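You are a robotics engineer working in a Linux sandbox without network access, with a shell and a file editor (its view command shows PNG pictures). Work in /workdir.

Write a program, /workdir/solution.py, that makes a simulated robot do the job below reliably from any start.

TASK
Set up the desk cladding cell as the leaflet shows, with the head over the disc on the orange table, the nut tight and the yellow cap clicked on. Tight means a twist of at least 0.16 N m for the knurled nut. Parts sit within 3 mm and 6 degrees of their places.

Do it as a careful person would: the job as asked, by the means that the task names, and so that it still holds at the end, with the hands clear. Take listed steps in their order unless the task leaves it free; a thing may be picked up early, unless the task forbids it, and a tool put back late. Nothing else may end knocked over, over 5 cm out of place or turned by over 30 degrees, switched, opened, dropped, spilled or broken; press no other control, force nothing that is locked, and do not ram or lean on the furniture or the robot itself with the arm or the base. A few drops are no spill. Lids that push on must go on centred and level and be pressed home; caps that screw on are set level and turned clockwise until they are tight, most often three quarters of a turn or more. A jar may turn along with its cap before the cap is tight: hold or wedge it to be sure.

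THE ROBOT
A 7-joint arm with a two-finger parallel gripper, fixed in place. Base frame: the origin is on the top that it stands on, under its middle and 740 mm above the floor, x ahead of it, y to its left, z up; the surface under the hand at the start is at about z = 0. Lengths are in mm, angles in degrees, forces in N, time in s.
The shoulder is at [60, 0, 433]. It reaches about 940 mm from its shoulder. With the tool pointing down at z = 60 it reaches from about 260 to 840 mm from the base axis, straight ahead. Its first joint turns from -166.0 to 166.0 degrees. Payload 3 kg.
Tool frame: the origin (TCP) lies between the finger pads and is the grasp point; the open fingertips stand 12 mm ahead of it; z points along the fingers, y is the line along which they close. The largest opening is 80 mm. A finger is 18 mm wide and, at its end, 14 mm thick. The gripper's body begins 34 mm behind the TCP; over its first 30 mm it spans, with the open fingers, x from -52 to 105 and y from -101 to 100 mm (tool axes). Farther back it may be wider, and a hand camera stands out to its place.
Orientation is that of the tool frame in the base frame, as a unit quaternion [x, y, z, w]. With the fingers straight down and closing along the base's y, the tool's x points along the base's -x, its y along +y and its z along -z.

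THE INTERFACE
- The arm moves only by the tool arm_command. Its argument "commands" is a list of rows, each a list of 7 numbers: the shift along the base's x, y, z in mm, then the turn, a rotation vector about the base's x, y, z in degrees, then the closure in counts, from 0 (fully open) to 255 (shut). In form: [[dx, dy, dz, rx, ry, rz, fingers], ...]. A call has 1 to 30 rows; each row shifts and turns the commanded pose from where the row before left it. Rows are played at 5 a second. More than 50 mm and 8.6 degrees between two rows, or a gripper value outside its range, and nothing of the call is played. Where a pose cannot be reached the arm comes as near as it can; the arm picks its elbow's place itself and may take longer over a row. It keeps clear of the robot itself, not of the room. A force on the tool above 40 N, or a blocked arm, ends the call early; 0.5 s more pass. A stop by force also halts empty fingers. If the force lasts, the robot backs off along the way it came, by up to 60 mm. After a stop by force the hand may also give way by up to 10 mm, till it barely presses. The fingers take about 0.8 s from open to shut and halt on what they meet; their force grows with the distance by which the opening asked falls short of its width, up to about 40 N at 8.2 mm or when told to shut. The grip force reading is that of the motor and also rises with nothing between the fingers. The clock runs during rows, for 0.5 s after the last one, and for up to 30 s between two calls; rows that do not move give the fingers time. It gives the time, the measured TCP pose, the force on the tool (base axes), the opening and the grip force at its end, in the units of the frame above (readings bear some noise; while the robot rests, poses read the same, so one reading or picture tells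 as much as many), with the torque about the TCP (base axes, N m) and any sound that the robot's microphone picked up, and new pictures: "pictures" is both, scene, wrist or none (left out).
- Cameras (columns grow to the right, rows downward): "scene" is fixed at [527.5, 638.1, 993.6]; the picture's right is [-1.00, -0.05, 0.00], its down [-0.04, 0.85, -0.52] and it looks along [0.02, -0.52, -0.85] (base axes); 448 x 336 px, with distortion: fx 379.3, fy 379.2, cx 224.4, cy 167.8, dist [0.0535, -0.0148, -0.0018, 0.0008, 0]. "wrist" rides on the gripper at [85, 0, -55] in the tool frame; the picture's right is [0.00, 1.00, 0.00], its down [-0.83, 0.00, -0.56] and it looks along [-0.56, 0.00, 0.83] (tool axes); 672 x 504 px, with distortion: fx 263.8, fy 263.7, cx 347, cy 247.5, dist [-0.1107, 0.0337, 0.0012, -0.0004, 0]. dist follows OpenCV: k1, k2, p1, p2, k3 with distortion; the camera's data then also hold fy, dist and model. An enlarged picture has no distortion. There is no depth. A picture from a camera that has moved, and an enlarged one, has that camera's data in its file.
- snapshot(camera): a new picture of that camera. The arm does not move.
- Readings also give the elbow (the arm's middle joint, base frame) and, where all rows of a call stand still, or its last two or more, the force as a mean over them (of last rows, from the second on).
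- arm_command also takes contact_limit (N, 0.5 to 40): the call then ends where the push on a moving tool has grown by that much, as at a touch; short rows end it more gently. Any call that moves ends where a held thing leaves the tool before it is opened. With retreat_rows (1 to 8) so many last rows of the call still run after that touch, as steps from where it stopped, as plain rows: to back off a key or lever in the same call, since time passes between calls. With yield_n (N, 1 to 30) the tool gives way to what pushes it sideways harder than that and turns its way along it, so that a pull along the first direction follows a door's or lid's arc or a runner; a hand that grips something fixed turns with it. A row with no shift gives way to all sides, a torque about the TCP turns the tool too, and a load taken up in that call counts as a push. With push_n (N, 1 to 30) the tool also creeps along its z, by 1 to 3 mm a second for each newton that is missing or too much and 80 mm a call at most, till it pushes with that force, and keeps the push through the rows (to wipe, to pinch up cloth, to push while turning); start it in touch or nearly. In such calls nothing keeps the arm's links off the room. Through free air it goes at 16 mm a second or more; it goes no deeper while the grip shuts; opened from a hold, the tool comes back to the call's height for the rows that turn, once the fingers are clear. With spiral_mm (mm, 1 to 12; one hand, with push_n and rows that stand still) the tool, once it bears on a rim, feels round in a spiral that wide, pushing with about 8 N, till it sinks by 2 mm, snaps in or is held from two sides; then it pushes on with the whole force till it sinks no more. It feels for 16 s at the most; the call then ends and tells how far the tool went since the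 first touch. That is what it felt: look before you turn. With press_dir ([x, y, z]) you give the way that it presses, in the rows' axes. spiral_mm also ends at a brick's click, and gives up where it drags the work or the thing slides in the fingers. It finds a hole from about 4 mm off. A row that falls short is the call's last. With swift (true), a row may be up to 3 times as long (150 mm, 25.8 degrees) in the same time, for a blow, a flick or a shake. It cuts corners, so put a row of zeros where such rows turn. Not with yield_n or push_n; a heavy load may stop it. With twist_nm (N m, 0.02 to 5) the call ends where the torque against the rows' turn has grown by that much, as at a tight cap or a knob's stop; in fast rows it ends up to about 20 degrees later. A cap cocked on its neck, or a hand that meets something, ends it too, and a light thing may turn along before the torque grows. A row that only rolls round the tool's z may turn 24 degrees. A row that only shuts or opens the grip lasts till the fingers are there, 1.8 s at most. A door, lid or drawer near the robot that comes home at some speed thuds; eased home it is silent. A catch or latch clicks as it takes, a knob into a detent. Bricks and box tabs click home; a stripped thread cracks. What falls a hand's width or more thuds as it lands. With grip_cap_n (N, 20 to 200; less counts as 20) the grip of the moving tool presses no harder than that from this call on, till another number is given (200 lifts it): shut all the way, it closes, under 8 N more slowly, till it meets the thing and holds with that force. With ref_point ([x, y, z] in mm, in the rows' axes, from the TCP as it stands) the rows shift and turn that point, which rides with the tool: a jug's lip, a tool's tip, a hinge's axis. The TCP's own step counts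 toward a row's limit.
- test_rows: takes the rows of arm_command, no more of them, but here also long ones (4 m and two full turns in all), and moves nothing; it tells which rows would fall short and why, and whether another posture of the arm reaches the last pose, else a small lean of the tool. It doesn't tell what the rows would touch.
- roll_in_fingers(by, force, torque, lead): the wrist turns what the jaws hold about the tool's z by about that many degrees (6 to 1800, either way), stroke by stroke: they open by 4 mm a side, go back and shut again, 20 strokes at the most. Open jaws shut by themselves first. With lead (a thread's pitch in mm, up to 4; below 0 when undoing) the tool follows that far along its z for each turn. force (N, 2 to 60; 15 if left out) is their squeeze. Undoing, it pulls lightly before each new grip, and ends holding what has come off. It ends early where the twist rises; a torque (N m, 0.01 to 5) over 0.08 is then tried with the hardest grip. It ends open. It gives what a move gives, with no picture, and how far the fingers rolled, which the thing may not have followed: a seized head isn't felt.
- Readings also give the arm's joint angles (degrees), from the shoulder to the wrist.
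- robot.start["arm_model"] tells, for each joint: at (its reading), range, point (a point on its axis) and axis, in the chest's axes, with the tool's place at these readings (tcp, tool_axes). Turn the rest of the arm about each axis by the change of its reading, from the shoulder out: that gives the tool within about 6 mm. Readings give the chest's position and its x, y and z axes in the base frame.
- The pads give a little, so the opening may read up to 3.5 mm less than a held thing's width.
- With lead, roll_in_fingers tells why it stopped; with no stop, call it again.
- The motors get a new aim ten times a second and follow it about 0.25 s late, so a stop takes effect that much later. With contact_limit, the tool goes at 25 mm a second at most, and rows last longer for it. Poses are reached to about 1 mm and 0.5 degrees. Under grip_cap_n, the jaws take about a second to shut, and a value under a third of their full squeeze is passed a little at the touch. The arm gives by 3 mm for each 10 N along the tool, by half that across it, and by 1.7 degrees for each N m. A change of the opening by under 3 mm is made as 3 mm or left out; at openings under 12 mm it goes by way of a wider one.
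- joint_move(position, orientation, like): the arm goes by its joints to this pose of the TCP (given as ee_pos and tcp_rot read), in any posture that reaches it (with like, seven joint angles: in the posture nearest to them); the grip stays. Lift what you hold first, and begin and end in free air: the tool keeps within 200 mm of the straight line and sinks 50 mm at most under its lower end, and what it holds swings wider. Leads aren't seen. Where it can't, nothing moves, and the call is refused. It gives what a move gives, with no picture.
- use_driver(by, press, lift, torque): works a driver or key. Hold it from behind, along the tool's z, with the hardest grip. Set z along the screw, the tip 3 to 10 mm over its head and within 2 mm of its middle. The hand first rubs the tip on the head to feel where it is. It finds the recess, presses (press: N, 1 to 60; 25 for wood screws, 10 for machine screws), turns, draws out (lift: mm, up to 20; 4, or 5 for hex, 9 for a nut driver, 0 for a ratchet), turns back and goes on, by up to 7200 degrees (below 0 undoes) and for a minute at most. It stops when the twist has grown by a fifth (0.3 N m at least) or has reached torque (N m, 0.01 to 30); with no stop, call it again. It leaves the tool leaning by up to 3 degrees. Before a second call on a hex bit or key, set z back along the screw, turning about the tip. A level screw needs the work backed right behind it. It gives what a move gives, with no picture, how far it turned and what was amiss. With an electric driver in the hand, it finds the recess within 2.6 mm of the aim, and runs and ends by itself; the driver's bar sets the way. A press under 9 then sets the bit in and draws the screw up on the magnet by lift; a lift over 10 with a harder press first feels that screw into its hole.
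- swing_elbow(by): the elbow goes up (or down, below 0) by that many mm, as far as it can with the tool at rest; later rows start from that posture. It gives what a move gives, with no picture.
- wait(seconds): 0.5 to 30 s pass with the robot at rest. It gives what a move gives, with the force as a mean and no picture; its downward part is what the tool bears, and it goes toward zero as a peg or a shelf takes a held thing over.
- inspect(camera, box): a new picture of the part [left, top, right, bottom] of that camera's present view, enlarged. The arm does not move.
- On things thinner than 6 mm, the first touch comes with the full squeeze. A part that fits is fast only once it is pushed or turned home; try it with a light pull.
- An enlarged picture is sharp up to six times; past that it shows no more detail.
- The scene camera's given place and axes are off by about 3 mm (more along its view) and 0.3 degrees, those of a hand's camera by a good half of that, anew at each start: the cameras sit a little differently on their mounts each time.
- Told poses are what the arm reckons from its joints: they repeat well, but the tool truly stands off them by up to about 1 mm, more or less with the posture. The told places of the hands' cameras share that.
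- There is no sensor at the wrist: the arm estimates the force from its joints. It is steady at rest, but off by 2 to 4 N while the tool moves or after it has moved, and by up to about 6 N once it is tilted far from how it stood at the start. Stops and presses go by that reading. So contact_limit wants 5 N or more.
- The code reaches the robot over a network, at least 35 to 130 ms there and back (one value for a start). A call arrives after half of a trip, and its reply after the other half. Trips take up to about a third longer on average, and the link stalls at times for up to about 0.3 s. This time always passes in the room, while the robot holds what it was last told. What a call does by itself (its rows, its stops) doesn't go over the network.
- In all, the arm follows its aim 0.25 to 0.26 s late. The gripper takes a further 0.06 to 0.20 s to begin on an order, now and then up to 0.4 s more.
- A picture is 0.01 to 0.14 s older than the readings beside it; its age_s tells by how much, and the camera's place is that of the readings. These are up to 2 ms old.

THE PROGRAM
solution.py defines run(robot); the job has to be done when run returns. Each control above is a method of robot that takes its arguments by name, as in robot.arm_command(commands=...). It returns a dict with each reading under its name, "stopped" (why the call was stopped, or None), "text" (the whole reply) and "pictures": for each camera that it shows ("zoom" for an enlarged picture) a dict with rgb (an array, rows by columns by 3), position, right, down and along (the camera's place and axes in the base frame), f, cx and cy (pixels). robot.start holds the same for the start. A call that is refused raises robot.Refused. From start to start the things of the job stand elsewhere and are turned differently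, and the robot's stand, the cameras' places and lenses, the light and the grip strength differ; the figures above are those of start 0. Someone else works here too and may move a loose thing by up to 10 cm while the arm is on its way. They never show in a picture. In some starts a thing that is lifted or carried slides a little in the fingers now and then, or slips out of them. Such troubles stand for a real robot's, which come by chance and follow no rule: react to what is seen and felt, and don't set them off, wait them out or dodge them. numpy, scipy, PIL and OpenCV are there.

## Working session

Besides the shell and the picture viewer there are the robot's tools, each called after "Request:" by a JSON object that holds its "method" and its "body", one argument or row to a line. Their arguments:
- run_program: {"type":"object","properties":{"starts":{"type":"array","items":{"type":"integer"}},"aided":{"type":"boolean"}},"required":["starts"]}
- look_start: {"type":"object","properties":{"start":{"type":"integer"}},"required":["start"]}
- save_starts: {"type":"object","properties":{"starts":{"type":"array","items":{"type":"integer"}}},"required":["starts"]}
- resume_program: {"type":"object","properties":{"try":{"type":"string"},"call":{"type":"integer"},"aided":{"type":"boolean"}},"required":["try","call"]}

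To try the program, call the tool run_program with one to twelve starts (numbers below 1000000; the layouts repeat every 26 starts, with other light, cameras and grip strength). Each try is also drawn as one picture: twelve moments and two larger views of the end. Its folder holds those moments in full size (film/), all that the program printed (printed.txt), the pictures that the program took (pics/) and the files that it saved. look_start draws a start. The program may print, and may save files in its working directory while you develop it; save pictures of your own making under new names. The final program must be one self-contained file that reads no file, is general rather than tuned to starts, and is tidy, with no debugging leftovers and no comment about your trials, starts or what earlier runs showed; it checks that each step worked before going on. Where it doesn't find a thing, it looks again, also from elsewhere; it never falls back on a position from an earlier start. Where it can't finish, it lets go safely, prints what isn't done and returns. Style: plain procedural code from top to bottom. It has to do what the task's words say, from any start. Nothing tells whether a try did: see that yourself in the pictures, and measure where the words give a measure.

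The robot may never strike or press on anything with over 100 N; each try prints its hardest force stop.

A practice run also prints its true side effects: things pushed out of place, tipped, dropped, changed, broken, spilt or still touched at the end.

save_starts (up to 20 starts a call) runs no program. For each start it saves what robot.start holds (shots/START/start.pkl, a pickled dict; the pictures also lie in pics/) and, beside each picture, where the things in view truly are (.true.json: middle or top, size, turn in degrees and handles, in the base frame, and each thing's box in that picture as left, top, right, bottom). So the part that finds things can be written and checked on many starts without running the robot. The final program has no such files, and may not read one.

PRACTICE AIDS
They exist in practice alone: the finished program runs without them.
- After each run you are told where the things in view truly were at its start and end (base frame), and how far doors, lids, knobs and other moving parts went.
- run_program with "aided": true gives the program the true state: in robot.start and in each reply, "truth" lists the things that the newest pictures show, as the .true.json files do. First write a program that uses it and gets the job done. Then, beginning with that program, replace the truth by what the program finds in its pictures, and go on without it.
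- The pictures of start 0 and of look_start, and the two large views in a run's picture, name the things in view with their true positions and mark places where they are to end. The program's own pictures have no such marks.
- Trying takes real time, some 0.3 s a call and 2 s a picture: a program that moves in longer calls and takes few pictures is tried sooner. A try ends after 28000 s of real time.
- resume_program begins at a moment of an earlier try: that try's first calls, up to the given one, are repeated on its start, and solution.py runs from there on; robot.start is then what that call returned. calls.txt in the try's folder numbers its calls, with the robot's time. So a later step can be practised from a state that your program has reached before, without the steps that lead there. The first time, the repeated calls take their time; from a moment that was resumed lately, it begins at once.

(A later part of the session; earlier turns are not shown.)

```bash
cd /workdir && cat src/05_debug.py src/10_geometry.py src/20_things.py
```

```text
# ---- debugging aids, left out of the final build
import os, pickle, time
np.set_printoptions(precision=2, suppress=True, linewidth=220)
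DBG = SimpleNamespace(file=None, t0=time.time(), truth={}, sim=0, n=0, quiet=False, colour=False, save=True)
def log(*a):
    if DBG.quiet: return
    if DBG.file is None: DBG.file = open("log.txt", "w")
    print(f"[{DBG.sim:.0f}s {time.time()-DBG.t0:.0f}r]", *[round(float(x), 2) if isinstance(x, (float, np.floating)) else x for x in a], file=DBG.file, flush=True)
def dbg_reply(r):
    DBG.sim = r["time"]; DBG.n += 1
    odd = [l for l in r["text"].split("\n") if l.split(":")[0] not in ("time", "ee_pos", "tcp_rot", "force", "moment", "opening", "grip_force", "joint angles", "elbow", "chest position", "chest axes", "joints allow a turn about the tool's z of", "mean force", "stops so far")]
    log("   .", r["ee_pos"], "F", r["force"], "op", r["opening"], r["grip_force"], "q", np.round(r["joint angles"]).astype(int), *odd)
    seen = {}; DBG.latest = r.get("truth", [])
    for t in r.get("truth", []):
        k = t["name"]; seen[k] = seen.get(k, 0) + 1; k += str(seen[k])
        old = DBG.truth.get(k)
        if old and "panel" not in k and (np.linalg.norm(np.subtract(old["centre"], t["centre"])) > 1.5 or abs(old["tilt"] - t["tilt"]) > 1):
            log("      truth", t["name"], t["centre"], "yaw", t["yaw"], "tilt", t["tilt"])
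        DBG.truth[k] = t
def dump(name, what):
    pickle.dump(what, open(name + ".pkl", "wb"))


def dbg_view(view):
    if DBG.quiet or not DBG.save: return
    DBG.views = getattr(DBG, "views", 0) + 1
    d = {k: v for k, v in vars(view).items() if k != "soft"}
    d["rgb"] = cv2.imencode(".png", d["rgb"])[1]
    dump(f"view{DBG.views:03d}", dict(view=d, things=dict(S.things), held=S.held, in_hand=getattr(S, "in_hand", None), opening=S.opening, mount_error=S.mount_error, seated={k: tuple(v) for k, v in S.seated.items()}))
    log("      view", DBG.views)


TRUE_NAMES = dict(disc="workpiece", block="die", collar="collar", arm="head arm", nut="nut", nozzle="nozzle", body="body", lens="lens", cap="dust", guard="guard")
def dbg_true(name, T):
    c = apply(T, middle(SHAPES[name]))
    ts = [t for t in getattr(DBG, "latest", []) if TRUE_NAMES.get(name, "panel") in t["name"]]
    if not ts: return "unseen"
    t = min(ts, key=lambda t: np.linalg.norm(t["centre"] - c))
    return f"TRUE-EST {np.round(t['centre'] - c, 1)} tilt {t['tilt']}/{angle(T[:3, 2], Z):.1f}"
def dbg_final():
    seen = []
    for cam in "scene", "wrist":
        S.robot.snapshot(camera=cam); note(S.robot.wait(seconds=0.5)); seen += DBG.latest
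    DBG.latest, ideal, out = seen, dict(S.things), []
    for name, seat in SEATS.items():
        ideal[name] = ideal[seat.host] @ seat.at
        out.append(name + " " + dbg_true(name, ideal[name]).replace("TRUE-EST ", "").split("/")[0])
    log("FINAL", "; ".join(out))
"""Sets up the desk cladding cell in the leaflet's order.

Every thing is a solid made of boxes and rods. Its edges are fitted to the hand camera's pictures,
grasps and paths are checked against a height map of the desk, and each part is measured once more
in the hand, over its place, and after it is let go. Lengths are in mm; poses are 4 x 4 matrices.
"""
from collections import namedtuple
from contextlib import suppress
from functools import lru_cache
from itertools import islice, product
from types import SimpleNamespace

import cv2
import numpy as np
from scipy.fft import fft2, ifft2
from scipy.linalg import block_diag
from scipy.ndimage import gaussian_filter
from scipy.spatial.transform import Rotation


class Trouble(Exception):
    """A step did not go as it should."""


Seat = namedtuple("Seat", "host at depth drop")
S = SimpleNamespace()
X, Y, Z = np.eye(3)


# ---------------------------------------------------------------- poses and solids

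def turn(axis, degrees):
    return Rotation.from_rotvec(np.radians(degrees) * np.asarray(axis, float)).as_matrix()


def pose(position=(0, 0, 0), rotation=None):
    T = np.eye(4)
    T[:3, 3] = position
    if rotation is not None:
        T[:3, :3] = rotation
    return T


def nudge(step):
    """The pose of a small step: a shift, then a rotation vector in degrees."""
    return pose(step[:3], turn(step[3:], 1))


def about(centre, step):
    return pose(centre) @ nudge(step) @ pose(-centre)


def lifted(T, height):
    return pose(Z * height) @ T


def apply(T, points):
    return np.asarray(points, float) @ T[:3, :3].T + T[:3, 3]


def unapply(T, points):
    return (np.asarray(points, float) - T[:3, 3]) @ T[:3, :3]


def unit(v):
    return v / (np.linalg.norm(v, axis=-1, keepdims=True) + 1e-9)


def angle(u, v):
    return np.degrees(np.arccos(np.clip(unit(u) @ unit(v), -1, 1)))


def rotation_between(A, B):
    """The rotation vector, in degrees and base axes, that turns pose A into pose B."""
    return Rotation.from_matrix(B[:3, :3] @ A[:3, :3].T).as_rotvec(degrees=True)


def swing(u, v):
    """The least rotation that takes direction u to direction v."""
    axis = np.cross(u, v)
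    if np.linalg.norm(axis) < 1e-6:
        axis = np.cross(u, X if abs(u[0]) < 0.9 else Y)
    return turn(unit(axis), angle(u, v))


def box(x, y, z0, z1, a, b, a1=None, b1=None, cut=False):
    """An upright box with half sizes a, b at its foot and a1, b1 at its top; a cut one is a hole."""
    return False, x, y, z0, z1, a, b, a1 or a, b1 or b, cut


def rod(x, y, z0, z1, r, r1=None, cut=False):
    return True, x, y, z0, z1, r, r, r1 or r, r1 or r, cut


def distance(shape, points):
    """Signed distance of points from a solid, below zero inside."""
    x, y, z = np.moveaxis(np.asarray(points, np.float32), -1, 0)
    solid = np.full(x.shape, 1e4, np.float32)
    hollow = solid.copy()
    for is_rod, cx, cy, z0, z1, a, b, a1, b1, cut in shape:
        dz = np.maximum(z0 - z, z - z1)
        if (a, b) != (a1, b1):
            share = np.clip((z - z0) / (z1 - z0), 0, 1)
            a, b = a + (a1 - a) * share, b + (b1 - b) * share
        if is_rod:
            side = np.hypot(x - cx, y - cy) - a
            outside = np.maximum(side, 0) ** 2
        else:
            dx, dy = np.abs(x - cx) - a, np.abs(y - cy) - b
            side, outside = np.maximum(dx, dy), np.maximum(dx, 0) ** 2 + np.maximum(dy, 0) ** 2
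        d = np.sqrt(outside + np.maximum(dz, 0) ** 2) + np.minimum(np.maximum(side, dz), 0)
        if cut:
            hollow = np.minimum(hollow, d)
        else:
            solid = np.minimum(solid, d)
    return np.maximum(solid, -hollow)


@lru_cache(None)
def skin(shape, step):
    """Points about a step apart on the faces of a solid, its holes taken as filled."""
    def spread(lo, hi):
        return np.linspace(lo, hi, int(np.ceil((hi - lo) / step)) + 1)

    points = []
    for is_rod, x, y, z0, z1, a0, b0, a1, b1, cut in shape:
        for z in [] if cut else spread(z0, z1):
            a, b = np.interp(z, (z0, z1), (a0, a1)), np.interp(z, (z0, z1), (b0, b1))
            if is_rod:
                rings = [(r, spread(0, 2 * np.pi * r) / r) for r in (spread(0.1, a) if z in (z0, z1) else [a])]
                u, v = np.concatenate([[r * np.cos(phi), r * np.sin(phi)] for r, phi in rings], 1)
            else:
                u, v = np.meshgrid(spread(-a, a), spread(-b, b))
                keep = (np.abs(u) == a) | (np.abs(v) == b) | (z in (z0, z1))
                u, v = u[keep], v[keep]
            points.append(np.stack([x + u, y + v, np.full(len(u), z)], 1))
    return np.concatenate(points)


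@lru_cache(None)
def middle(shape):
    points = skin(shape, 6)
    return (points.min(0) + points.max(0)) / 2


@lru_cache(None)
def radius(shape):
    return np.linalg.norm(skin(shape, 6) - middle(shape), axis=1).max()


def hidden(shape, points, eye):
    """Which points the solid hides from the eye, all in the solid's own frame."""
    length = np.linalg.norm(eye - points, axis=1)
    ray = unit(eye - points)
    along = np.full(len(points), 0.5)
    hit = np.zeros(len(points), bool)
    live = np.arange(len(points))
    for _ in range(70):
        if not len(live):
            break
        d = distance(shape, points[live] + ray[live] * along[live, None])
        hit[live[d < -0.2]] = True
        along[live] += np.maximum(d, np.minimum(0.5 + 0.1 * along[live], 2))
        live = live[(d >= -0.2) & (along[live] < length[live])]
    return hit


def edges(shape, eye, step):
    """Points on the edges and outlines of a solid that the eye sees, and the edges' directions."""
    points, directions = [], []

    def add_line(p, q):
        p, q = np.array(p, float), np.array(q, float)
        n = int(np.clip(np.linalg.norm(q - p) / step, 1, 50))
        points.append(p + (np.arange(n)[:, None] + 0.5) / n * (q - p))
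        directions.append(np.tile(unit(q - p), (n, 1)))

    for is_rod, x, y, z0, z1, a0, b0, a1, b1, cut in shape:
        for z, a, b in (z0, a0, b0), (z1, a1, b1):
            if is_rod:
                phi = np.linspace(0, 2 * np.pi, int(np.clip(2 * np.pi * a / step, 10, 120)), endpoint=False)
                points.append(np.stack([x + a * np.cos(phi), y + a * np.sin(phi), np.full(len(phi), z)], 1))
                directions.append(np.stack([-np.sin(phi), np.cos(phi), np.zeros(len(phi))], 1))
            else:
                for s in -1, 1:
                    add_line([x - a, y + s * b, z], [x + a, y + s * b, z])
                    add_line([x + s * a, y - b, z], [x + s * a, y + b, z])
        if is_rod:
            ratio = (a0 + (a1 - a0) * (eye[2] - z0) / (z1 - z0)) / (np.hypot(eye[0] - x, eye[1] - y) + 1e-6)
            sides = [] if cut or abs(ratio) > 0.98 else [-np.arccos(ratio), np.arccos(ratio)]
            phi = np.arctan2(eye[1] - y, eye[0] - x) + np.array(sides)
            corners = zip(np.cos(phi), np.sin(phi))
        else:
            corners = (-1, -1), (-1, 1), (1, -1), (1, 1)
        for u, v in corners:
            add_line([x + u * a0, y + v * b0, z0], [x + u * a1, y + v * b1, z1])
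    points, directions = np.concatenate(points), np.concatenate(directions)
    keep = np.abs(distance(shape, points)) < 0.15
    keep[keep] = ~hidden(shape, points[keep], eye)
    return points[keep], directions[keep]


# ---------------------------------------------------------------- the kit and the robot's hand
# The cell's frame: origin under the middle of its plate, x toward the post's side, y toward the disc's.

def rail(x, y, foot, along_x):
    def piece(z0, z1, length, width, mouth, cut):
        sizes = (length, width, length, mouth) if along_x else (width, length, mouth, length)
        return box(x, y, foot + z0, foot + z1, *sizes, cut=cut)

    return piece(0, 16, 89.6, 7.4, 7.4, False), piece(0, 12, 86.4, 2.8, 2.8, True), piece(12, 16, 86.4, 2.8, 4.4, True)


RACK_SLOTS = [pose([15, -172 - 56 * i, 6]) for i in range(4)]
TUBE = np.array([100, 312.5, 90.5])
TABLE_AND_POST = (box(-22, 0, 30, 44, 50, 80), rod(-22, 38, 38, 44, 28.7, cut=True), box(-22, -42, 38, 44, 28.7, 22.7, cut=True),
                  rod(58, 38, 8, 16, 22), rod(58, 38, 16, 100, 17), box(58, 38, 100, 141, 8, 8),
                  box(58, 38, 141, 143.5, 8, 8, 6, 6), rod(58, 38, 143.5, 158, 3.95))
SHAPES = {
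    "cell": TABLE_AND_POST,
    "plate": (*TABLE_AND_POST, box(0, 0, 0, 8, 107.5, 116), *rail(98, 0, 8, False), *rail(-98, 0, 8, False),
              *rail(0, 105, 8, True), *rail(0, -105, 8, True)),
    "rack": (box(15, -255.5, 0, 6, 95, 104.3), *(p for T in RACK_SLOTS for p in rail(*T[:3, 3], True))),
    "holder": (box(100, 243, 0, 14, 32, 98), rod(*TUBE[:2], 14, TUBE[2], 21), rod(*TUBE[:2], 14, TUBE[2], 17.2, cut=True),
               rod(100, 176.5, 4, 14, 14.6, cut=True), rod(100, 244.5, 4, 14, 11.6, cut=True)),
    "leaflet": (box(0, 0, 0, 297, 1, 210),),
    "wall": (box(470, 100, 1496, 1500, 50, 900),),
    "stand": (box(-22, 45, 60, 100, 180, 172), rod(60, 0, 100, 500, 72), box(-20, 0, 100, 250, 80, 95),
              rod(-160, 170, 100, 1000, 45)),
    "disc": (rod(0, 0, 0, 18, 27.8),),
    "block": (box(0, 0, 0, 24, 22, 28), box(0, 12, 20, 24, 13.5, 8, cut=True), box(0, -12, 20, 24, 13.5, 8, cut=True)),
    "collar": (rod(0, 0, 0, 22, 17), rod(0, 0, 0, 22, 12, cut=True)),
    "arm": (box(0, 0, 0, 22, 22, 62), box(0, 40, 0, 22, 8.35, 8.35, cut=True), rod(0, -40, 0, 22, 16.5, cut=True)),
    "nut": (rod(0, 0, 0, 15, 13.85), rod(0, 0, 0, 15, 4.3, cut=True)),
    "nozzle": (rod(0, 0, 0, 52, 4.2, 16), rod(0, 0, 52, 74, 16), rod(0, 0, 74, 86, 20.9), rod(0, 0, 56, 86, 11.9, cut=True)),
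    "body": (rod(0, 0, 0, 10, 11), rod(0, 0, 10, 48, 21.9), rod(0, 0, 37, 48, 14.45, cut=True), rod(0, 0, 0, 37, 6.9, cut=True)),
    "lens": (rod(0, 0, 0, 10, 14), rod(0, 0, 10, 35, 18), rod(0, 0, 35, 44, 5.1)),
    "cap": (rod(0, 0, 0, 14.5, 9.5), rod(0, 0, 14.5, 16, 9.5, 8), rod(0, 0, 0, 11, 5.3, cut=True)),
    "guard": (box(0, 0, 0, 52, 85, 2),),
}
PANELS = ["panel 1", "panel 2", "panel 3"]
SHAPES.update({name: (box(0, 0, 0, 125, 85, 2),) for name in PANELS})
SHEETS = PANELS + ["guard"]
FIXED = ["cell", "plate", "rack", "holder", "wall"]
ROOM = ["stand", "wall"]
ROUND = ["disc", "collar", "nut", "nozzle", "body", "lens", "cap"]
LOOSE = ["disc", "block", "collar", "arm", "nut", "nozzle", "body", "lens", "cap"]

# The ways a part can rest on the desk, as rotation vectors; upright comes first.
UPRIGHT, ON_SIDE, ON_END, ON_HEAD = (0, 0, 0), (0, 90, 0), (90, 0, 0), (0, 180, 0)
ON_CONE, TIP_UP = (0, 77.3, 0), (0, 102, 0)
RESTS = {"disc": [UPRIGHT], "block": [UPRIGHT, ON_HEAD, ON_SIDE, ON_END], "collar": [UPRIGHT, ON_SIDE],
         "arm": [UPRIGHT, ON_SIDE], "nut": [UPRIGHT, ON_SIDE], "nozzle": [UPRIGHT, ON_CONE, ON_HEAD],
         "body": [UPRIGHT, ON_SIDE, ON_HEAD], "lens": [UPRIGHT, ON_SIDE, ON_HEAD], "cap": [UPRIGHT, ON_SIDE, ON_HEAD]}
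LEANING = {"nozzle": [ON_SIDE, TIP_UP]}

# What a part may lie on: a height, and the things that make it.
FLOORS = [(0, ()), (8, ("plate",)), (44, ("cell", "plate")), (14, ("holder",)), (22, ("rack", "plate")), (100, ("stand",))]

# Bounds of redness, blueness and brightness against the picture's own, in logarithms.
ANY = -9, 9
COLOURS = {"disc": ((-0.05, 0.25), (-0.25, 0.05), ANY), "block": ((-0.13, 0.15), (-0.2, 0.1), (-1.1, 9)),
           "collar": ((-0.15, 0.08), (-0.08, 0.14), (-0.85, 9)), "arm": ((0.2, 9), (-0.15, 0.25), ANY),
           "nut": ((-0.05, 0.3), (-0.9, -0.1), ANY), "nozzle": ((0.07, 0.5), (-0.5, 0), ANY),
           "body": ((-9, -0.08), (0.17, 9), ANY), "lens": ((-0.18, 0.15), (-0.1, 0.22), (-9, -0.45)),
           "cap": ((-0.05, 0.28), (-9, -0.3), ANY)}

# Where the pads' middle may hold a part: x, y, z, the turn of the jaws from the part's y, their width, and a cost.
# A rough grip serves only to set the part aside as it stands.
ROUGH = 5
GRIPS = {
    "disc": [(0, 0, 17, 0, 55.6, 0), (0, 0, 20.5, 0, 55.6, 0.5)],
    "block": [(0, 0, z, spin, width, cost) for z, cost in ((18, 0), (21.5, 0.3), (12, 1)) for spin, width in ((90, 44), (0, 56))],
    "collar": [(0, 0, 19, 0, 34, 0), (0, 0, 14, 0, 34, 0), (0, 0, 22, 0, 34, 0.8)],
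    "arm": [(0, y, z, spin, 44, abs(y - 10) / 25 + (z - 13) / 8) for y in (10, 28, -10, 46, -30) for z in (13, 16, 22)
            for spin in (90, 270)] + [(0, -57.9, 13, spin, 8.2, ROUGH) for spin in (0, 180)],
    "nut": [(0, 0, 11.5, 0, 27.7, 0), (0, 0, 15, 0, 27.7, 0.5), (0, 0, 7.5, 0, 27.7, 0.5)],
    "nozzle": [(0, 0, 85, 0, 41.8, 0), (0, 0, 80, 0, 41.8, 0), (0, 0, 88, 0, 41.8, 0.6),
               (0, 0, 60, 0, 32, 0), (0, 0, 24, 0, 23.4, ROUGH)],
    "body": [(0, 0, 36, 0, 43.8, 0), (0, 0, 28, 0, 43.8, 0.2), (0, 0, 44, 0, 43.8, 0.5)],
    "lens": [(0, 0, 27, 0, 36, 0), (0, 0, 23, 0, 36, 0.3), (0, 0, 33, 0, 36, 0.8)],
    "cap": [(0, 0, 11.5, 0, 19, 0), (0, 0, 15, 0, 19, 0.8), (0, 0, 7.5, 0, 19, 0.8)],
}
GRIPS.update({name: [(x, 0, SHAPES[name][0][4] - depth, 0, 4, abs(x) / 25 + (18 - depth) / 25)
                     for x in range(-70, 71, 10) for depth in (18, 9, 4)] for name in SHEETS})

# Seats: the thing that takes a part, the part's pose on it, how far it goes in, and from how high it may be let go.
SEATS = {
    "disc": ("cell", pose([-22, 38, 38]), 6, 0), "block": ("cell", pose([-22, -42, 38], turn(Z, 90)), 6, 0),
    "collar": ("cell", pose([58, 38, 100]), 58, 12), "arm": ("cell", pose([18, 38, 122], turn(Z, -90)), 36, 0),
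    "nut": ("cell", pose([58, 38, 144]), 14, 0), "nozzle": ("arm", pose([0, -40, -52]), 74, 9),
    "body": ("nozzle", pose([0, 0, 76]), 10, 0), "lens": ("body", pose([0, 0, 38]), 10, 0),
    "cap": ("lens", pose([0, 0, 35]), 9, 0),
    "panel 1": ("plate", pose([0, 105, 8]), 16, 0), "panel 2": ("plate", pose([98, 0, 8], turn(Z, 90)), 16, 0),
    "panel 3": ("plate", pose([0, -105, 8]), 16, 0), "guard": ("plate", pose([-98, 0, 8], turn(Z, 90)), 16, 12.5),
}
SEATS = {name: Seat(*entry) for name, entry in SEATS.items()}
LAST_BIT = {"nut": 7, "cap": 3}
IN_TUBE = Seat("holder", pose(TUBE - 74 * Z), 74, 30)
IN_RACK = [Seat("rack", slot, 16, 0) for slot in RACK_SLOTS]

WOBBLY_NOZZLE = (rod(0, 0, 0, 92, 28),)

PALM = (box(0, 0, -105, -34, 31, 101, 20, 101),)
HAND = PALM + (box(-41, 0, -83, -44, 11, 17), box(90, 0, -82, -46, 17, 13), box(52, 0, -98, -68, 24, 5),
               rod(0, 0, -165, -105, 45), box(0, -60, -147, -105, 36, 27))
PAD, JAW_ROOM = 3, 11
REGRASP = 4
DOWN = np.diag([-1.0, 1.0, -1.0])


def fingers(opening):
    pieces = (-6, 12, 0, 14.3, 9), (-15, -6, 9, 19, 10), (-24, -15, 14, 24.5, 10.5), (-34, -24, 12, 24.5, 11)
    return tuple(box(0, side * (round(opening) + inner + outer) / 2, z0, z1, width, (outer - inner) / 2)
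                 for side in (-1, 1) for z0, z1, inner, outer, width in pieces)
```

```bash
cd /workdir && cat src/30_arm.py src/40_pictures.py
```

```text
# ---------------------------------------------------------------- the arm's joints

def learn_arm(start):
    model, origin, axes = start["arm_model"], np.array(start["chest position"]), np.array(start["chest axes"])
    S.rest = np.radians(model["at"])
    S.low, S.high = np.radians(np.array(model["range"]) + [4, -4]).T
    S.low[3] = np.radians(33)
    S.pivots, S.axes = np.array(model["point"]) @ axes + origin, unit(np.array(model["axis"]) @ axes)
    S.rest_tool = pose(np.array(model["tcp"]) @ axes + origin,
                       Rotation.from_matrix((np.array(model["tool_axes"]) @ axes).T).as_matrix())
    S.shoulder = S.pivots[0]


def forward(joints):
    """Tool poses, and the joints' pivots and axes, for rows of joint angles."""
    n = len(joints)
    R, shift = np.tile(np.eye(3), (n, 1, 1)), np.zeros((n, 3))
    pivots, axes = np.empty((n, 7, 3)), np.empty((n, 7, 3))
    for j in range(7):
        pivots[:, j], axes[:, j] = R @ S.pivots[j] + shift, R @ S.axes[j]
        K, a = np.cross(np.eye(3), S.axes[j]), (joints[:, j] - S.rest[j])[:, None, None]
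        R = R @ (np.eye(3) + np.sin(a) * K + (1 - np.cos(a)) * (K @ K))
        shift = pivots[:, j] - R @ S.pivots[j]
    T = np.tile(np.eye(4), (n, 1, 1))
    T[:, :3, :3], T[:, :3, 3] = R, shift
    return T @ S.rest_tool, pivots, axes


def inverse(tools, joints):
    """Joint angles near the given ones for each tool pose, and whether they reach it."""
    joints, left = np.clip(joints, S.low, S.high), np.arange(len(tools))
    for _ in range(25):
        T, pivots, axes = forward(joints[left])
        twist = Rotation.from_matrix(tools[left, :3, :3] @ T[:, :3, :3].transpose(0, 2, 1)).as_rotvec()
        error = np.concatenate([(tools[left, :3, 3] - T[:, :3, 3]) / 300, twist], 1)
        J = np.concatenate([np.cross(axes, T[:, None, :3, 3] - pivots) / 300, axes], 2)
        off = np.linalg.norm(error, axis=1) > 0.002
        left, error, J = left[off], error[off], J[off]
        if not len(left):
            break
        for _ in range(2):
            step = (J @ np.linalg.solve(J.transpose(0, 2, 1) @ J + 5e-4 * np.eye(6), error[..., None]))[..., 0]
            J = J * ~((joints[left] <= S.low) & (step < 0) | (joints[left] >= S.high) & (step > 0))[..., None]
        joints[left] = np.clip(joints[left] + step / np.maximum(1, np.abs(step).max(1, keepdims=True) / 0.4), S.low, S.high)
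    return joints, ~np.isin(np.arange(len(tools)), left)


def awkwardness(joints):
    room = np.degrees(np.minimum(joints - S.low, S.high - joints))
    return (1.2 * joints[..., 2] ** 2 + 0.4 * joints[..., 4] ** 2
            + (np.maximum(0, 1 - room / [15, 10, 15, 12, 15, 15, 25]) ** 2).sum(-1))


def postures(tools, ground, rise=0):
    """The easiest joint angles for each tool pose and their awkwardness, infinite where there are none.

    The tool must also be able to go straight up from there by the rise.
    """
    seeds = np.radians([[-1.2 * swung, 15, swung, 115, 0, 45, 0] for swung in (0, -45, 45)]
                       + [[0, 20, 0, 150, flipped, 0, 0] for flipped in (-140, 140)])
    tools = np.repeat(tools, len(seeds), 0)
    start, reach = np.tile(seeds, (len(tools) // len(seeds), 1)), tools[:, :2, 3] - S.shoulder[:2]
    start[:, 0] += np.arctan2(reach[:, 1], reach[:, 0])
    spin = forward(start)[0][:, :3, :3].transpose(0, 2, 1) @ tools[:, :3, :3]
    roll, midway = np.arctan2(spin[:, 1, 0] - spin[:, 0, 1], spin[:, 0, 0] + spin[:, 1, 1]), (S.low[6] + S.high[6]) / 2
    start[:, 6] = (roll - midway + np.pi) % (2 * np.pi) + midway - np.pi
    joints, good = inverse(tools, start)
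    good &= arm_room(ground, joints) > 0
    cost = np.full(len(tools), np.inf)
    if good.any():
        above, reached = inverse(lifted(tools[good], rise), joints[good])
        reached &= np.abs(above - joints[good]).max(1) < 0.7
        cost[good] = np.where(reached, np.maximum(awkwardness(joints[good]), awkwardness(above)), np.inf)
    best = len(seeds) * np.arange(len(tools) // len(seeds)) + cost.reshape(-1, len(seeds)).argmin(1)
    return joints[best], cost[best]


# ---------------------------------------------------------------- room to move

MAP_CORNER, MAP_SIZE = np.array([-700, -1100]), (960, 1104)


def grow(heights, cells):
    return cv2.dilate(heights, cv2.getStructuringElement(cv2.MORPH_ELLIPSE, (2 * cells + 1, 2 * cells + 1)))


def map_index(points, pitch=2):
    index = ((points[..., :2] - MAP_CORNER) / pitch).astype(int)
    return tuple(np.clip(index[..., k], 0, MAP_SIZE[k] * 2 // pitch - 1) for k in (0, 1))


def height_map(without=(), floor=0):
    """Heights of all known things on a 2 mm grid, widened by 2, 6 and 14 mm and by the arm's girth."""
    heights = np.full(MAP_SIZE, floor, np.float32)
    for name, T in S.things.items():
        if name not in without and name != S.held:
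            shape = WOBBLY_NOZZLE if name == "nozzle" and T[2, 2] > 0.9 and T[2, 3] < 10 else SHAPES[name]
            points = apply(T, skin(shape, 4 if name in ROOM + ["leaflet"] else 1.4))
            np.maximum.at(heights, map_index(points), points[:, 2])
    tight = grow(heights, 1)
    wide = grow(tight, 2)
    coarse = heights.reshape(MAP_SIZE[0] // 4, 4, -1, 4).max((1, 3))
    girth = np.max([grow(coarse, cells) + rise for cells, rise in ((8, 22), (7, 42), (5, 57), (3, 63))], 0)
    return SimpleNamespace(bare=heights, tight=tight, wide=wide, roomy=grow(wide, 4), girth=girth)


def headroom(heights, poses, points):
    """For each pose, how far the points that ride with it stay above the heights."""
    world = points.astype(np.float32) @ poses[:, :3, :3].transpose(0, 2, 1).astype(np.float32) + poses[:, None, :3, 3]
    return (world[..., 2] - heights[map_index(world)]).min(1, initial=np.inf)


def arm_room(ground, joints):
    """How far the wrist, the forearm and the elbow stay above the things on the desk."""
    T, pivots, axes = forward(joints)
    wrist, side, back = pivots[:, 5], axes[:, 5], -axes[:, 4]
    balls = np.stack([T[:, :3, 3] - 205 * T[:, :3, 2], wrist, wrist + 70 * side, wrist + 60 * (side + back),
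                      wrist + 50 * side + 130 * back, wrist + 25 * side + 200 * back, wrist + 270 * back, pivots[:, 3]], 1)
    own_base = np.linalg.norm(balls[..., :2] - S.shoulder[:2], axis=-1) < 230
    own_base[:, :5] = False
    return np.where(own_base, 99, balls[..., 2] - ground.girth[map_index(balls, 8)]).min(1)


def arm_solids():
    """The links of the arm as rods, each with its pose."""
    (tool,), (pivots,), _ = forward(S.joints[None])
    ends = S.shoulder * [1, 1, 0], S.shoulder, pivots[3], pivots[5], tool[:3, 3] - 190 * tool[:3, 2]
    return {f"link {k}": ((rod(0, 0, -50, 50 + round(np.linalg.norm(last - first), -1), 72),), pose(first, swing(Z, last - first)))
            for k, (first, last) in enumerate(zip(ends, ends[1:]))}


def carried_points():
    points = [skin(HAND, 14), skin(fingers(S.opening), 10)]
    if S.held:
        points.append(apply(S.in_hand, skin(SHAPES[S.held], 9)))
    return np.concatenate(points)


# ---------------------------------------------------------------- moving

def note(reply):
    """Keeps the readings of a reply."""
    S.tool = pose(reply["ee_pos"], Rotation.from_quat(reply["tcp_rot"]).as_matrix())
    S.joints, S.opening, S.force = np.radians(reply["joint angles"]), reply["opening"], np.array(reply["force"])
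    S.heard += str(reply.get("heard", ""))
    dbg_reply(reply)  #DBG
    return reply


def play(rows, **options):
    """Plays rows, and keeps track of the pose that the arm is told to hold."""
    for first in range(0, len(rows), 30):
        batch = np.array(rows[first:first + 30], float)
        reply = note(S.robot.arm_command(commands=[[*row, S.closure] for row in batch.tolist()], **options))
        for row in batch:
            S.aim = about(S.aim[:3, 3], row) @ S.aim
        if reply["stopped"] or "push_n" in options or "out of reach" in reply["text"]:
            S.aim = S.tool
            break
    return reply


def steps_between(first, last, stride):
    step = np.concatenate([last[:3, 3] - first[:3, 3], rotation_between(first, last)])
    n = int(max(np.linalg.norm(step[:3]) / stride, np.linalg.norm(step[3:]) / 6)) + 1
    return [step / n] * n


def off_by(tool):
    return np.linalg.norm(tool[:3, 3] - S.tool[:3, 3]), np.linalg.norm(rotation_between(S.tool, tool))


def check_arrival(tool, reply):
    if S.held and S.opening < S.held_width - 2:
        raise Trouble(f"the {S.held} slipped in the fingers")
    if reply["stopped"] or max(off_by(tool)) > 4:
        raise Trouble(f"the arm stopped {off_by(tool)[0]:.0f} mm short: {reply['stopped']}")


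def line(*tools, stride=25, **options):
    """Goes through the poses in straight lines."""
    rows = [row for first, last in zip((S.aim,) + tools, tools) for row in steps_between(first, last, stride)]
    check_arrival(tools[-1], play(rows, **options))


def closure_for(opening):
    return int(round(255 * (1 - np.clip(opening, 0, 80) / 80.2)))


def set_jaws(opening):
    S.closure = closure_for(opening)
    play([np.zeros(6)] * 2)


def by_joints(tool, joints, halvings=3):
    """Goes to a pose in the given posture. A way that the robot refuses is taken in halves."""
    try:
        reply = note(S.robot.joint_move(position=tool[:3, 3].tolist(), like=np.degrees(joints).tolist(),
                                        orientation=Rotation.from_matrix(tool[:3, :3]).as_quat().tolist()))
    except S.robot.Refused:
        log("   refused", halvings, np.degrees(S.joints).round(), np.degrees(joints).round())  #DBG
        if not halvings:
            return line(tool)
        halfway = (S.joints + joints) / 2
        by_joints(forward(halfway[None])[0][0], halfway, halvings - 1)
        return by_joints(tool, joints, halvings - 1)
    log("   posture off", np.degrees(S.joints - joints).round()) if np.abs(S.joints - joints).max() > 0.2 else 0  #DBG
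    S.aim = tool if max(off_by(tool)) < 2 else S.tool
    check_arrival(tool, reply)


def sweep(first, last):
    """Joint angles at short steps along the way between two postures."""
    return np.linspace(first, last, int(np.abs(last - first).max() / 0.03) + 2)


def straight_up(tool, joints):
    """Poses from this one upward, as far as the arm gets, each with its joint angles."""
    way = [(tool, joints)]
    while tool[2, 3] < 430:
        tool = lifted(tool, 45)
        (joints,), (good,) = inverse(tool[None], joints[None])
        if not good or np.abs(joints - way[-1][1]).max() > 0.35:
            break
        way.append((tool, joints))
    return way


def climb(way, ground, points):
    """A way that gets higher than the straight one, found by trying small swerves, leans and swings of the elbow."""
    ways = [way[:k + 1] for k in range(len(way))]
    for _ in range(40):
        ways.sort(key=lambda way: 30 * awkwardness(way[-1][1]) + 4 * len(way) - way[-1][0][2, 3])
        if ways[0][-1][0][2, 3] > 380:
            break
        parents = [ways[int(k) % len(ways)] for k in S.chance.exponential(12, 120)]
        steps = S.chance.normal([0, 0, 22, 0, 0, 0], [20, 20, 16, 5, 5, 4], (120, 6)) * S.chance.uniform(0.3, 1.3, (120, 1))
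        tools = np.array([about(way[-1][0][:3, 3], step) @ way[-1][0] for way, step in zip(parents, steps)])
        before = np.array([way[-1][1] for way in parents])
        after, good = inverse(tools, before + S.chance.normal(0, 0.12, before.shape))
        good &= (np.abs(after - before).max(1) < 0.4) & (arm_room(ground, after) > 0)
        for share in 1, 0.65, 0.3:
            between = forward(before[good] + share * (after - before)[good])[0]
            good[good] = headroom(ground.wide, between, points) > 4
        ways += [parents[k] + [(tools[k], after[k])] for k in np.flatnonzero(good)]
    return ways[0]


def crossing(ups, downs, ground, points):
    """The stops of the lowest clear way from the foot of one way up to the foot of another, or None."""
    cramped = arm_room(ground, S.joints[None])[0] <= 5
    for i, j in sorted(np.ndindex(len(ups), len(downs)), key=sum):
        path = sweep(ups[i][1], downs[j][1])
        poses, clear = forward(path)[0], arm_room(ground, path) > 5
        if clear[clear[:12].argmax() * cramped:].all() and headroom(ground.roomy, poses, points).min() > 18:
            length = np.linalg.norm(np.diff(poses[:, :3, 3], axis=0), axis=1).sum()
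            between = np.linspace(0, len(path) - 1, int(length / 350) + 2)[1:-1].astype(int)
            log("travel", i, j, "to", downs[0][0][:3, 3], "q", np.degrees(downs[0][1]).round())  #DBG
            return ups[1:i + 1] + [(poses[k], path[k]) for k in between] + downs[j::-1]


def travel(tool, joints, ground):
    """Goes by the joints to a pose in free air: up, across as low as is clear, and down."""
    points, ends = carried_points(), (straight_up(S.tool, S.joints), straight_up(tool, joints))
    stops = crossing(*ends, ground, points)
    for _ in range(3):
        log("climbing") if not stops else 0  #DBG
        stops = stops or crossing(*[climb(way, ground, points) for way in ends], ground, points)
    if not stops:
        raise Trouble("there is no clear way for the arm")
    for stop in stops:
        by_joints(*stop)
# ---------------------------------------------------------------- pictures

def make_view(picture, camera=None):
    """A picture with its camera's pose T, corrected as far as that camera is known, and with what may hide things in it."""
    T = pose(picture["position"], Rotation.from_matrix(
        np.stack([picture["right"], picture["down"], picture["along"]], 1)).as_matrix())
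    rgb = np.asarray(picture["rgb"])
    view = SimpleNamespace(T=T, f=picture["f"], centre=np.array([picture["cx"], picture["cy"]]), lens=picture.get("dist"),
                           rgb=rgb, soft=cv2.GaussianBlur(rgb.astype(np.float32) + 20, (0, 0), 0.8),
                           in_front={}, mask=None, slack=0)
    view.level = np.percentile(view.soft.mean(2), 75)
    if camera == "wrist":
        view.tool = pose(S.tool[:3, 3], T[:3, :3] @ S.mount[:3, :3].T)
        view.T = view.tool @ S.mount @ nudge(S.mount_error)
        view.in_front = {"hand": (PALM + fingers(S.opening), view.tool)}
    if camera == "scene":
        view.tool, view.T, view.slack = S.tool, S.cameras["scene"].T, 0.3
        view.in_front = {"hand": (HAND + fingers(S.opening), S.tool), **arm_solids()}
    if S.held:
        view.in_front[S.held] = SHAPES[S.held], view.tool @ S.in_hand
    dbg_view(view)  #DBG
    return view


def project(view, points):
    local = unapply(view.T, points)
    flat = local[..., :2] / np.maximum(local[..., 2:], 1e-3)
    if view.lens is not None:
        k1, k2, p1, p2 = view.lens[:4]
        x, y = flat[..., 0], flat[..., 1]
        r2 = np.minimum(x * x + y * y, 6)
        gain = 1 + k1 * r2 + k2 * r2 * r2
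        flat = np.stack([x * gain + 2 * p1 * x * y + p2 * (r2 + 2 * x * x),
                         y * gain + p1 * (r2 + 2 * y * y) + 2 * p2 * x * y], -1)
    return view.centre + view.f * flat


def in_picture(view, pixels, border=3):
    return ((pixels > border) & (pixels < np.array(view.rgb.shape[1::-1]) - 1 - border)).all(-1)


def sample(image, pixels):
    """An image's values at any array of pixel places."""
    flat = pixels.reshape(-1, 2).astype(np.float32)
    grid = np.concatenate([flat, np.zeros((-len(flat) % 2048, 2), np.float32)]).reshape(-1, 2048, 2)
    values = cv2.remap(image, grid, None, cv2.INTER_LINEAR, borderMode=cv2.BORDER_REPLICATE)
    return values.reshape(grid.size // 2, -1)[:len(flat)].reshape(pixels.shape[:-1] + (-1,))


def enlarged(camera, frame):
    return make_view(S.robot.inspect(camera=camera, box=np.round(frame).astype(int).tolist())["pictures"]["zoom"], camera)


def close_up(points, margin=0, camera="wrist"):
    """A new view, enlarged round some points."""
    S.cameras["wrist"].T = S.tool @ S.mount
    whole = S.cameras[camera]
    size = np.array(whole.rgb.shape[1::-1])
    pixels = np.clip(project(whole, points), 0, size)
    spare = margin * whole.f / np.linalg.norm(np.mean(points, 0) - whole.T[:3, 3])
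    half = size / 2 * np.clip(((np.ptp(pixels, axis=0) + 2 * spare + 8) / size).max(), 1 / 6, 0.98)
    centre = np.clip((pixels.min(0) + pixels.max(0)) / 2, half, size - half)
    return enlarged(camera, np.concatenate([centre - half, centre + half]))


def look_down(spot, height, ground, face=None):
    """Takes the hand's camera over a spot, or as near as the arm gets; or to one side, to see a face that points so."""
    tools, costs = [], []
    inward = unit((S.shoulder - spot) * [1, 1, 0])
    for back, side in product((-160, -80, 0, 80, 160, 240, 320), [0] if face is None else (-150, 0, 150)):
        shift = back * inward + side * np.cross(Z, inward)
        eye = np.array([*spot[:2], height]) + shift
        for yaw in range(0, 360, 45):
            R = swing(-Z, unit(spot - eye)) @ turn(Z, yaw) @ turn(Y, 16) @ DOWN
            tools.append(pose(eye - R @ S.mount[:3, 3], R))
            costs.append(np.linalg.norm(shift) / 60 + (0 if face is None else max(0, 140 - abs(shift @ face)) / 15))
    joints, effort = postures(np.array(tools), ground)
    cost = costs + effort + 0.3 * np.abs(joints - S.joints).max(1)
    cost[headroom(ground.roomy, np.array(tools), carried_points()) < 25] = np.inf
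    if not np.isfinite(cost.min()):
        raise Trouble("the camera can't be taken there")
    travel(tools[cost.argmin()], joints[cost.argmin()], ground)


def overview():
    """A view, enlarged twice, of what lies ahead of the fingers."""
    width, height = S.cameras["wrist"].rgb.shape[1::-1]
    return enlarged("wrist", [width / 4, height / 14, 3 * width / 4, height / 14 + height / 2])


def begin(robot):
    S.robot, S.held, S.closure, S.mount_error = robot, None, 0, np.zeros(6)
    S.things, S.seated, S.heard = {"stand": pose()}, {}, ""
    S.chance = np.random.default_rng(0)
    learn_arm(robot.start)
    note(robot.start)
    S.aim = S.tool
    S.cameras = {name: make_view(picture) for name, picture in robot.start["pictures"].items()}
    S.mount = np.linalg.inv(S.tool) @ S.cameras["wrist"].T
```

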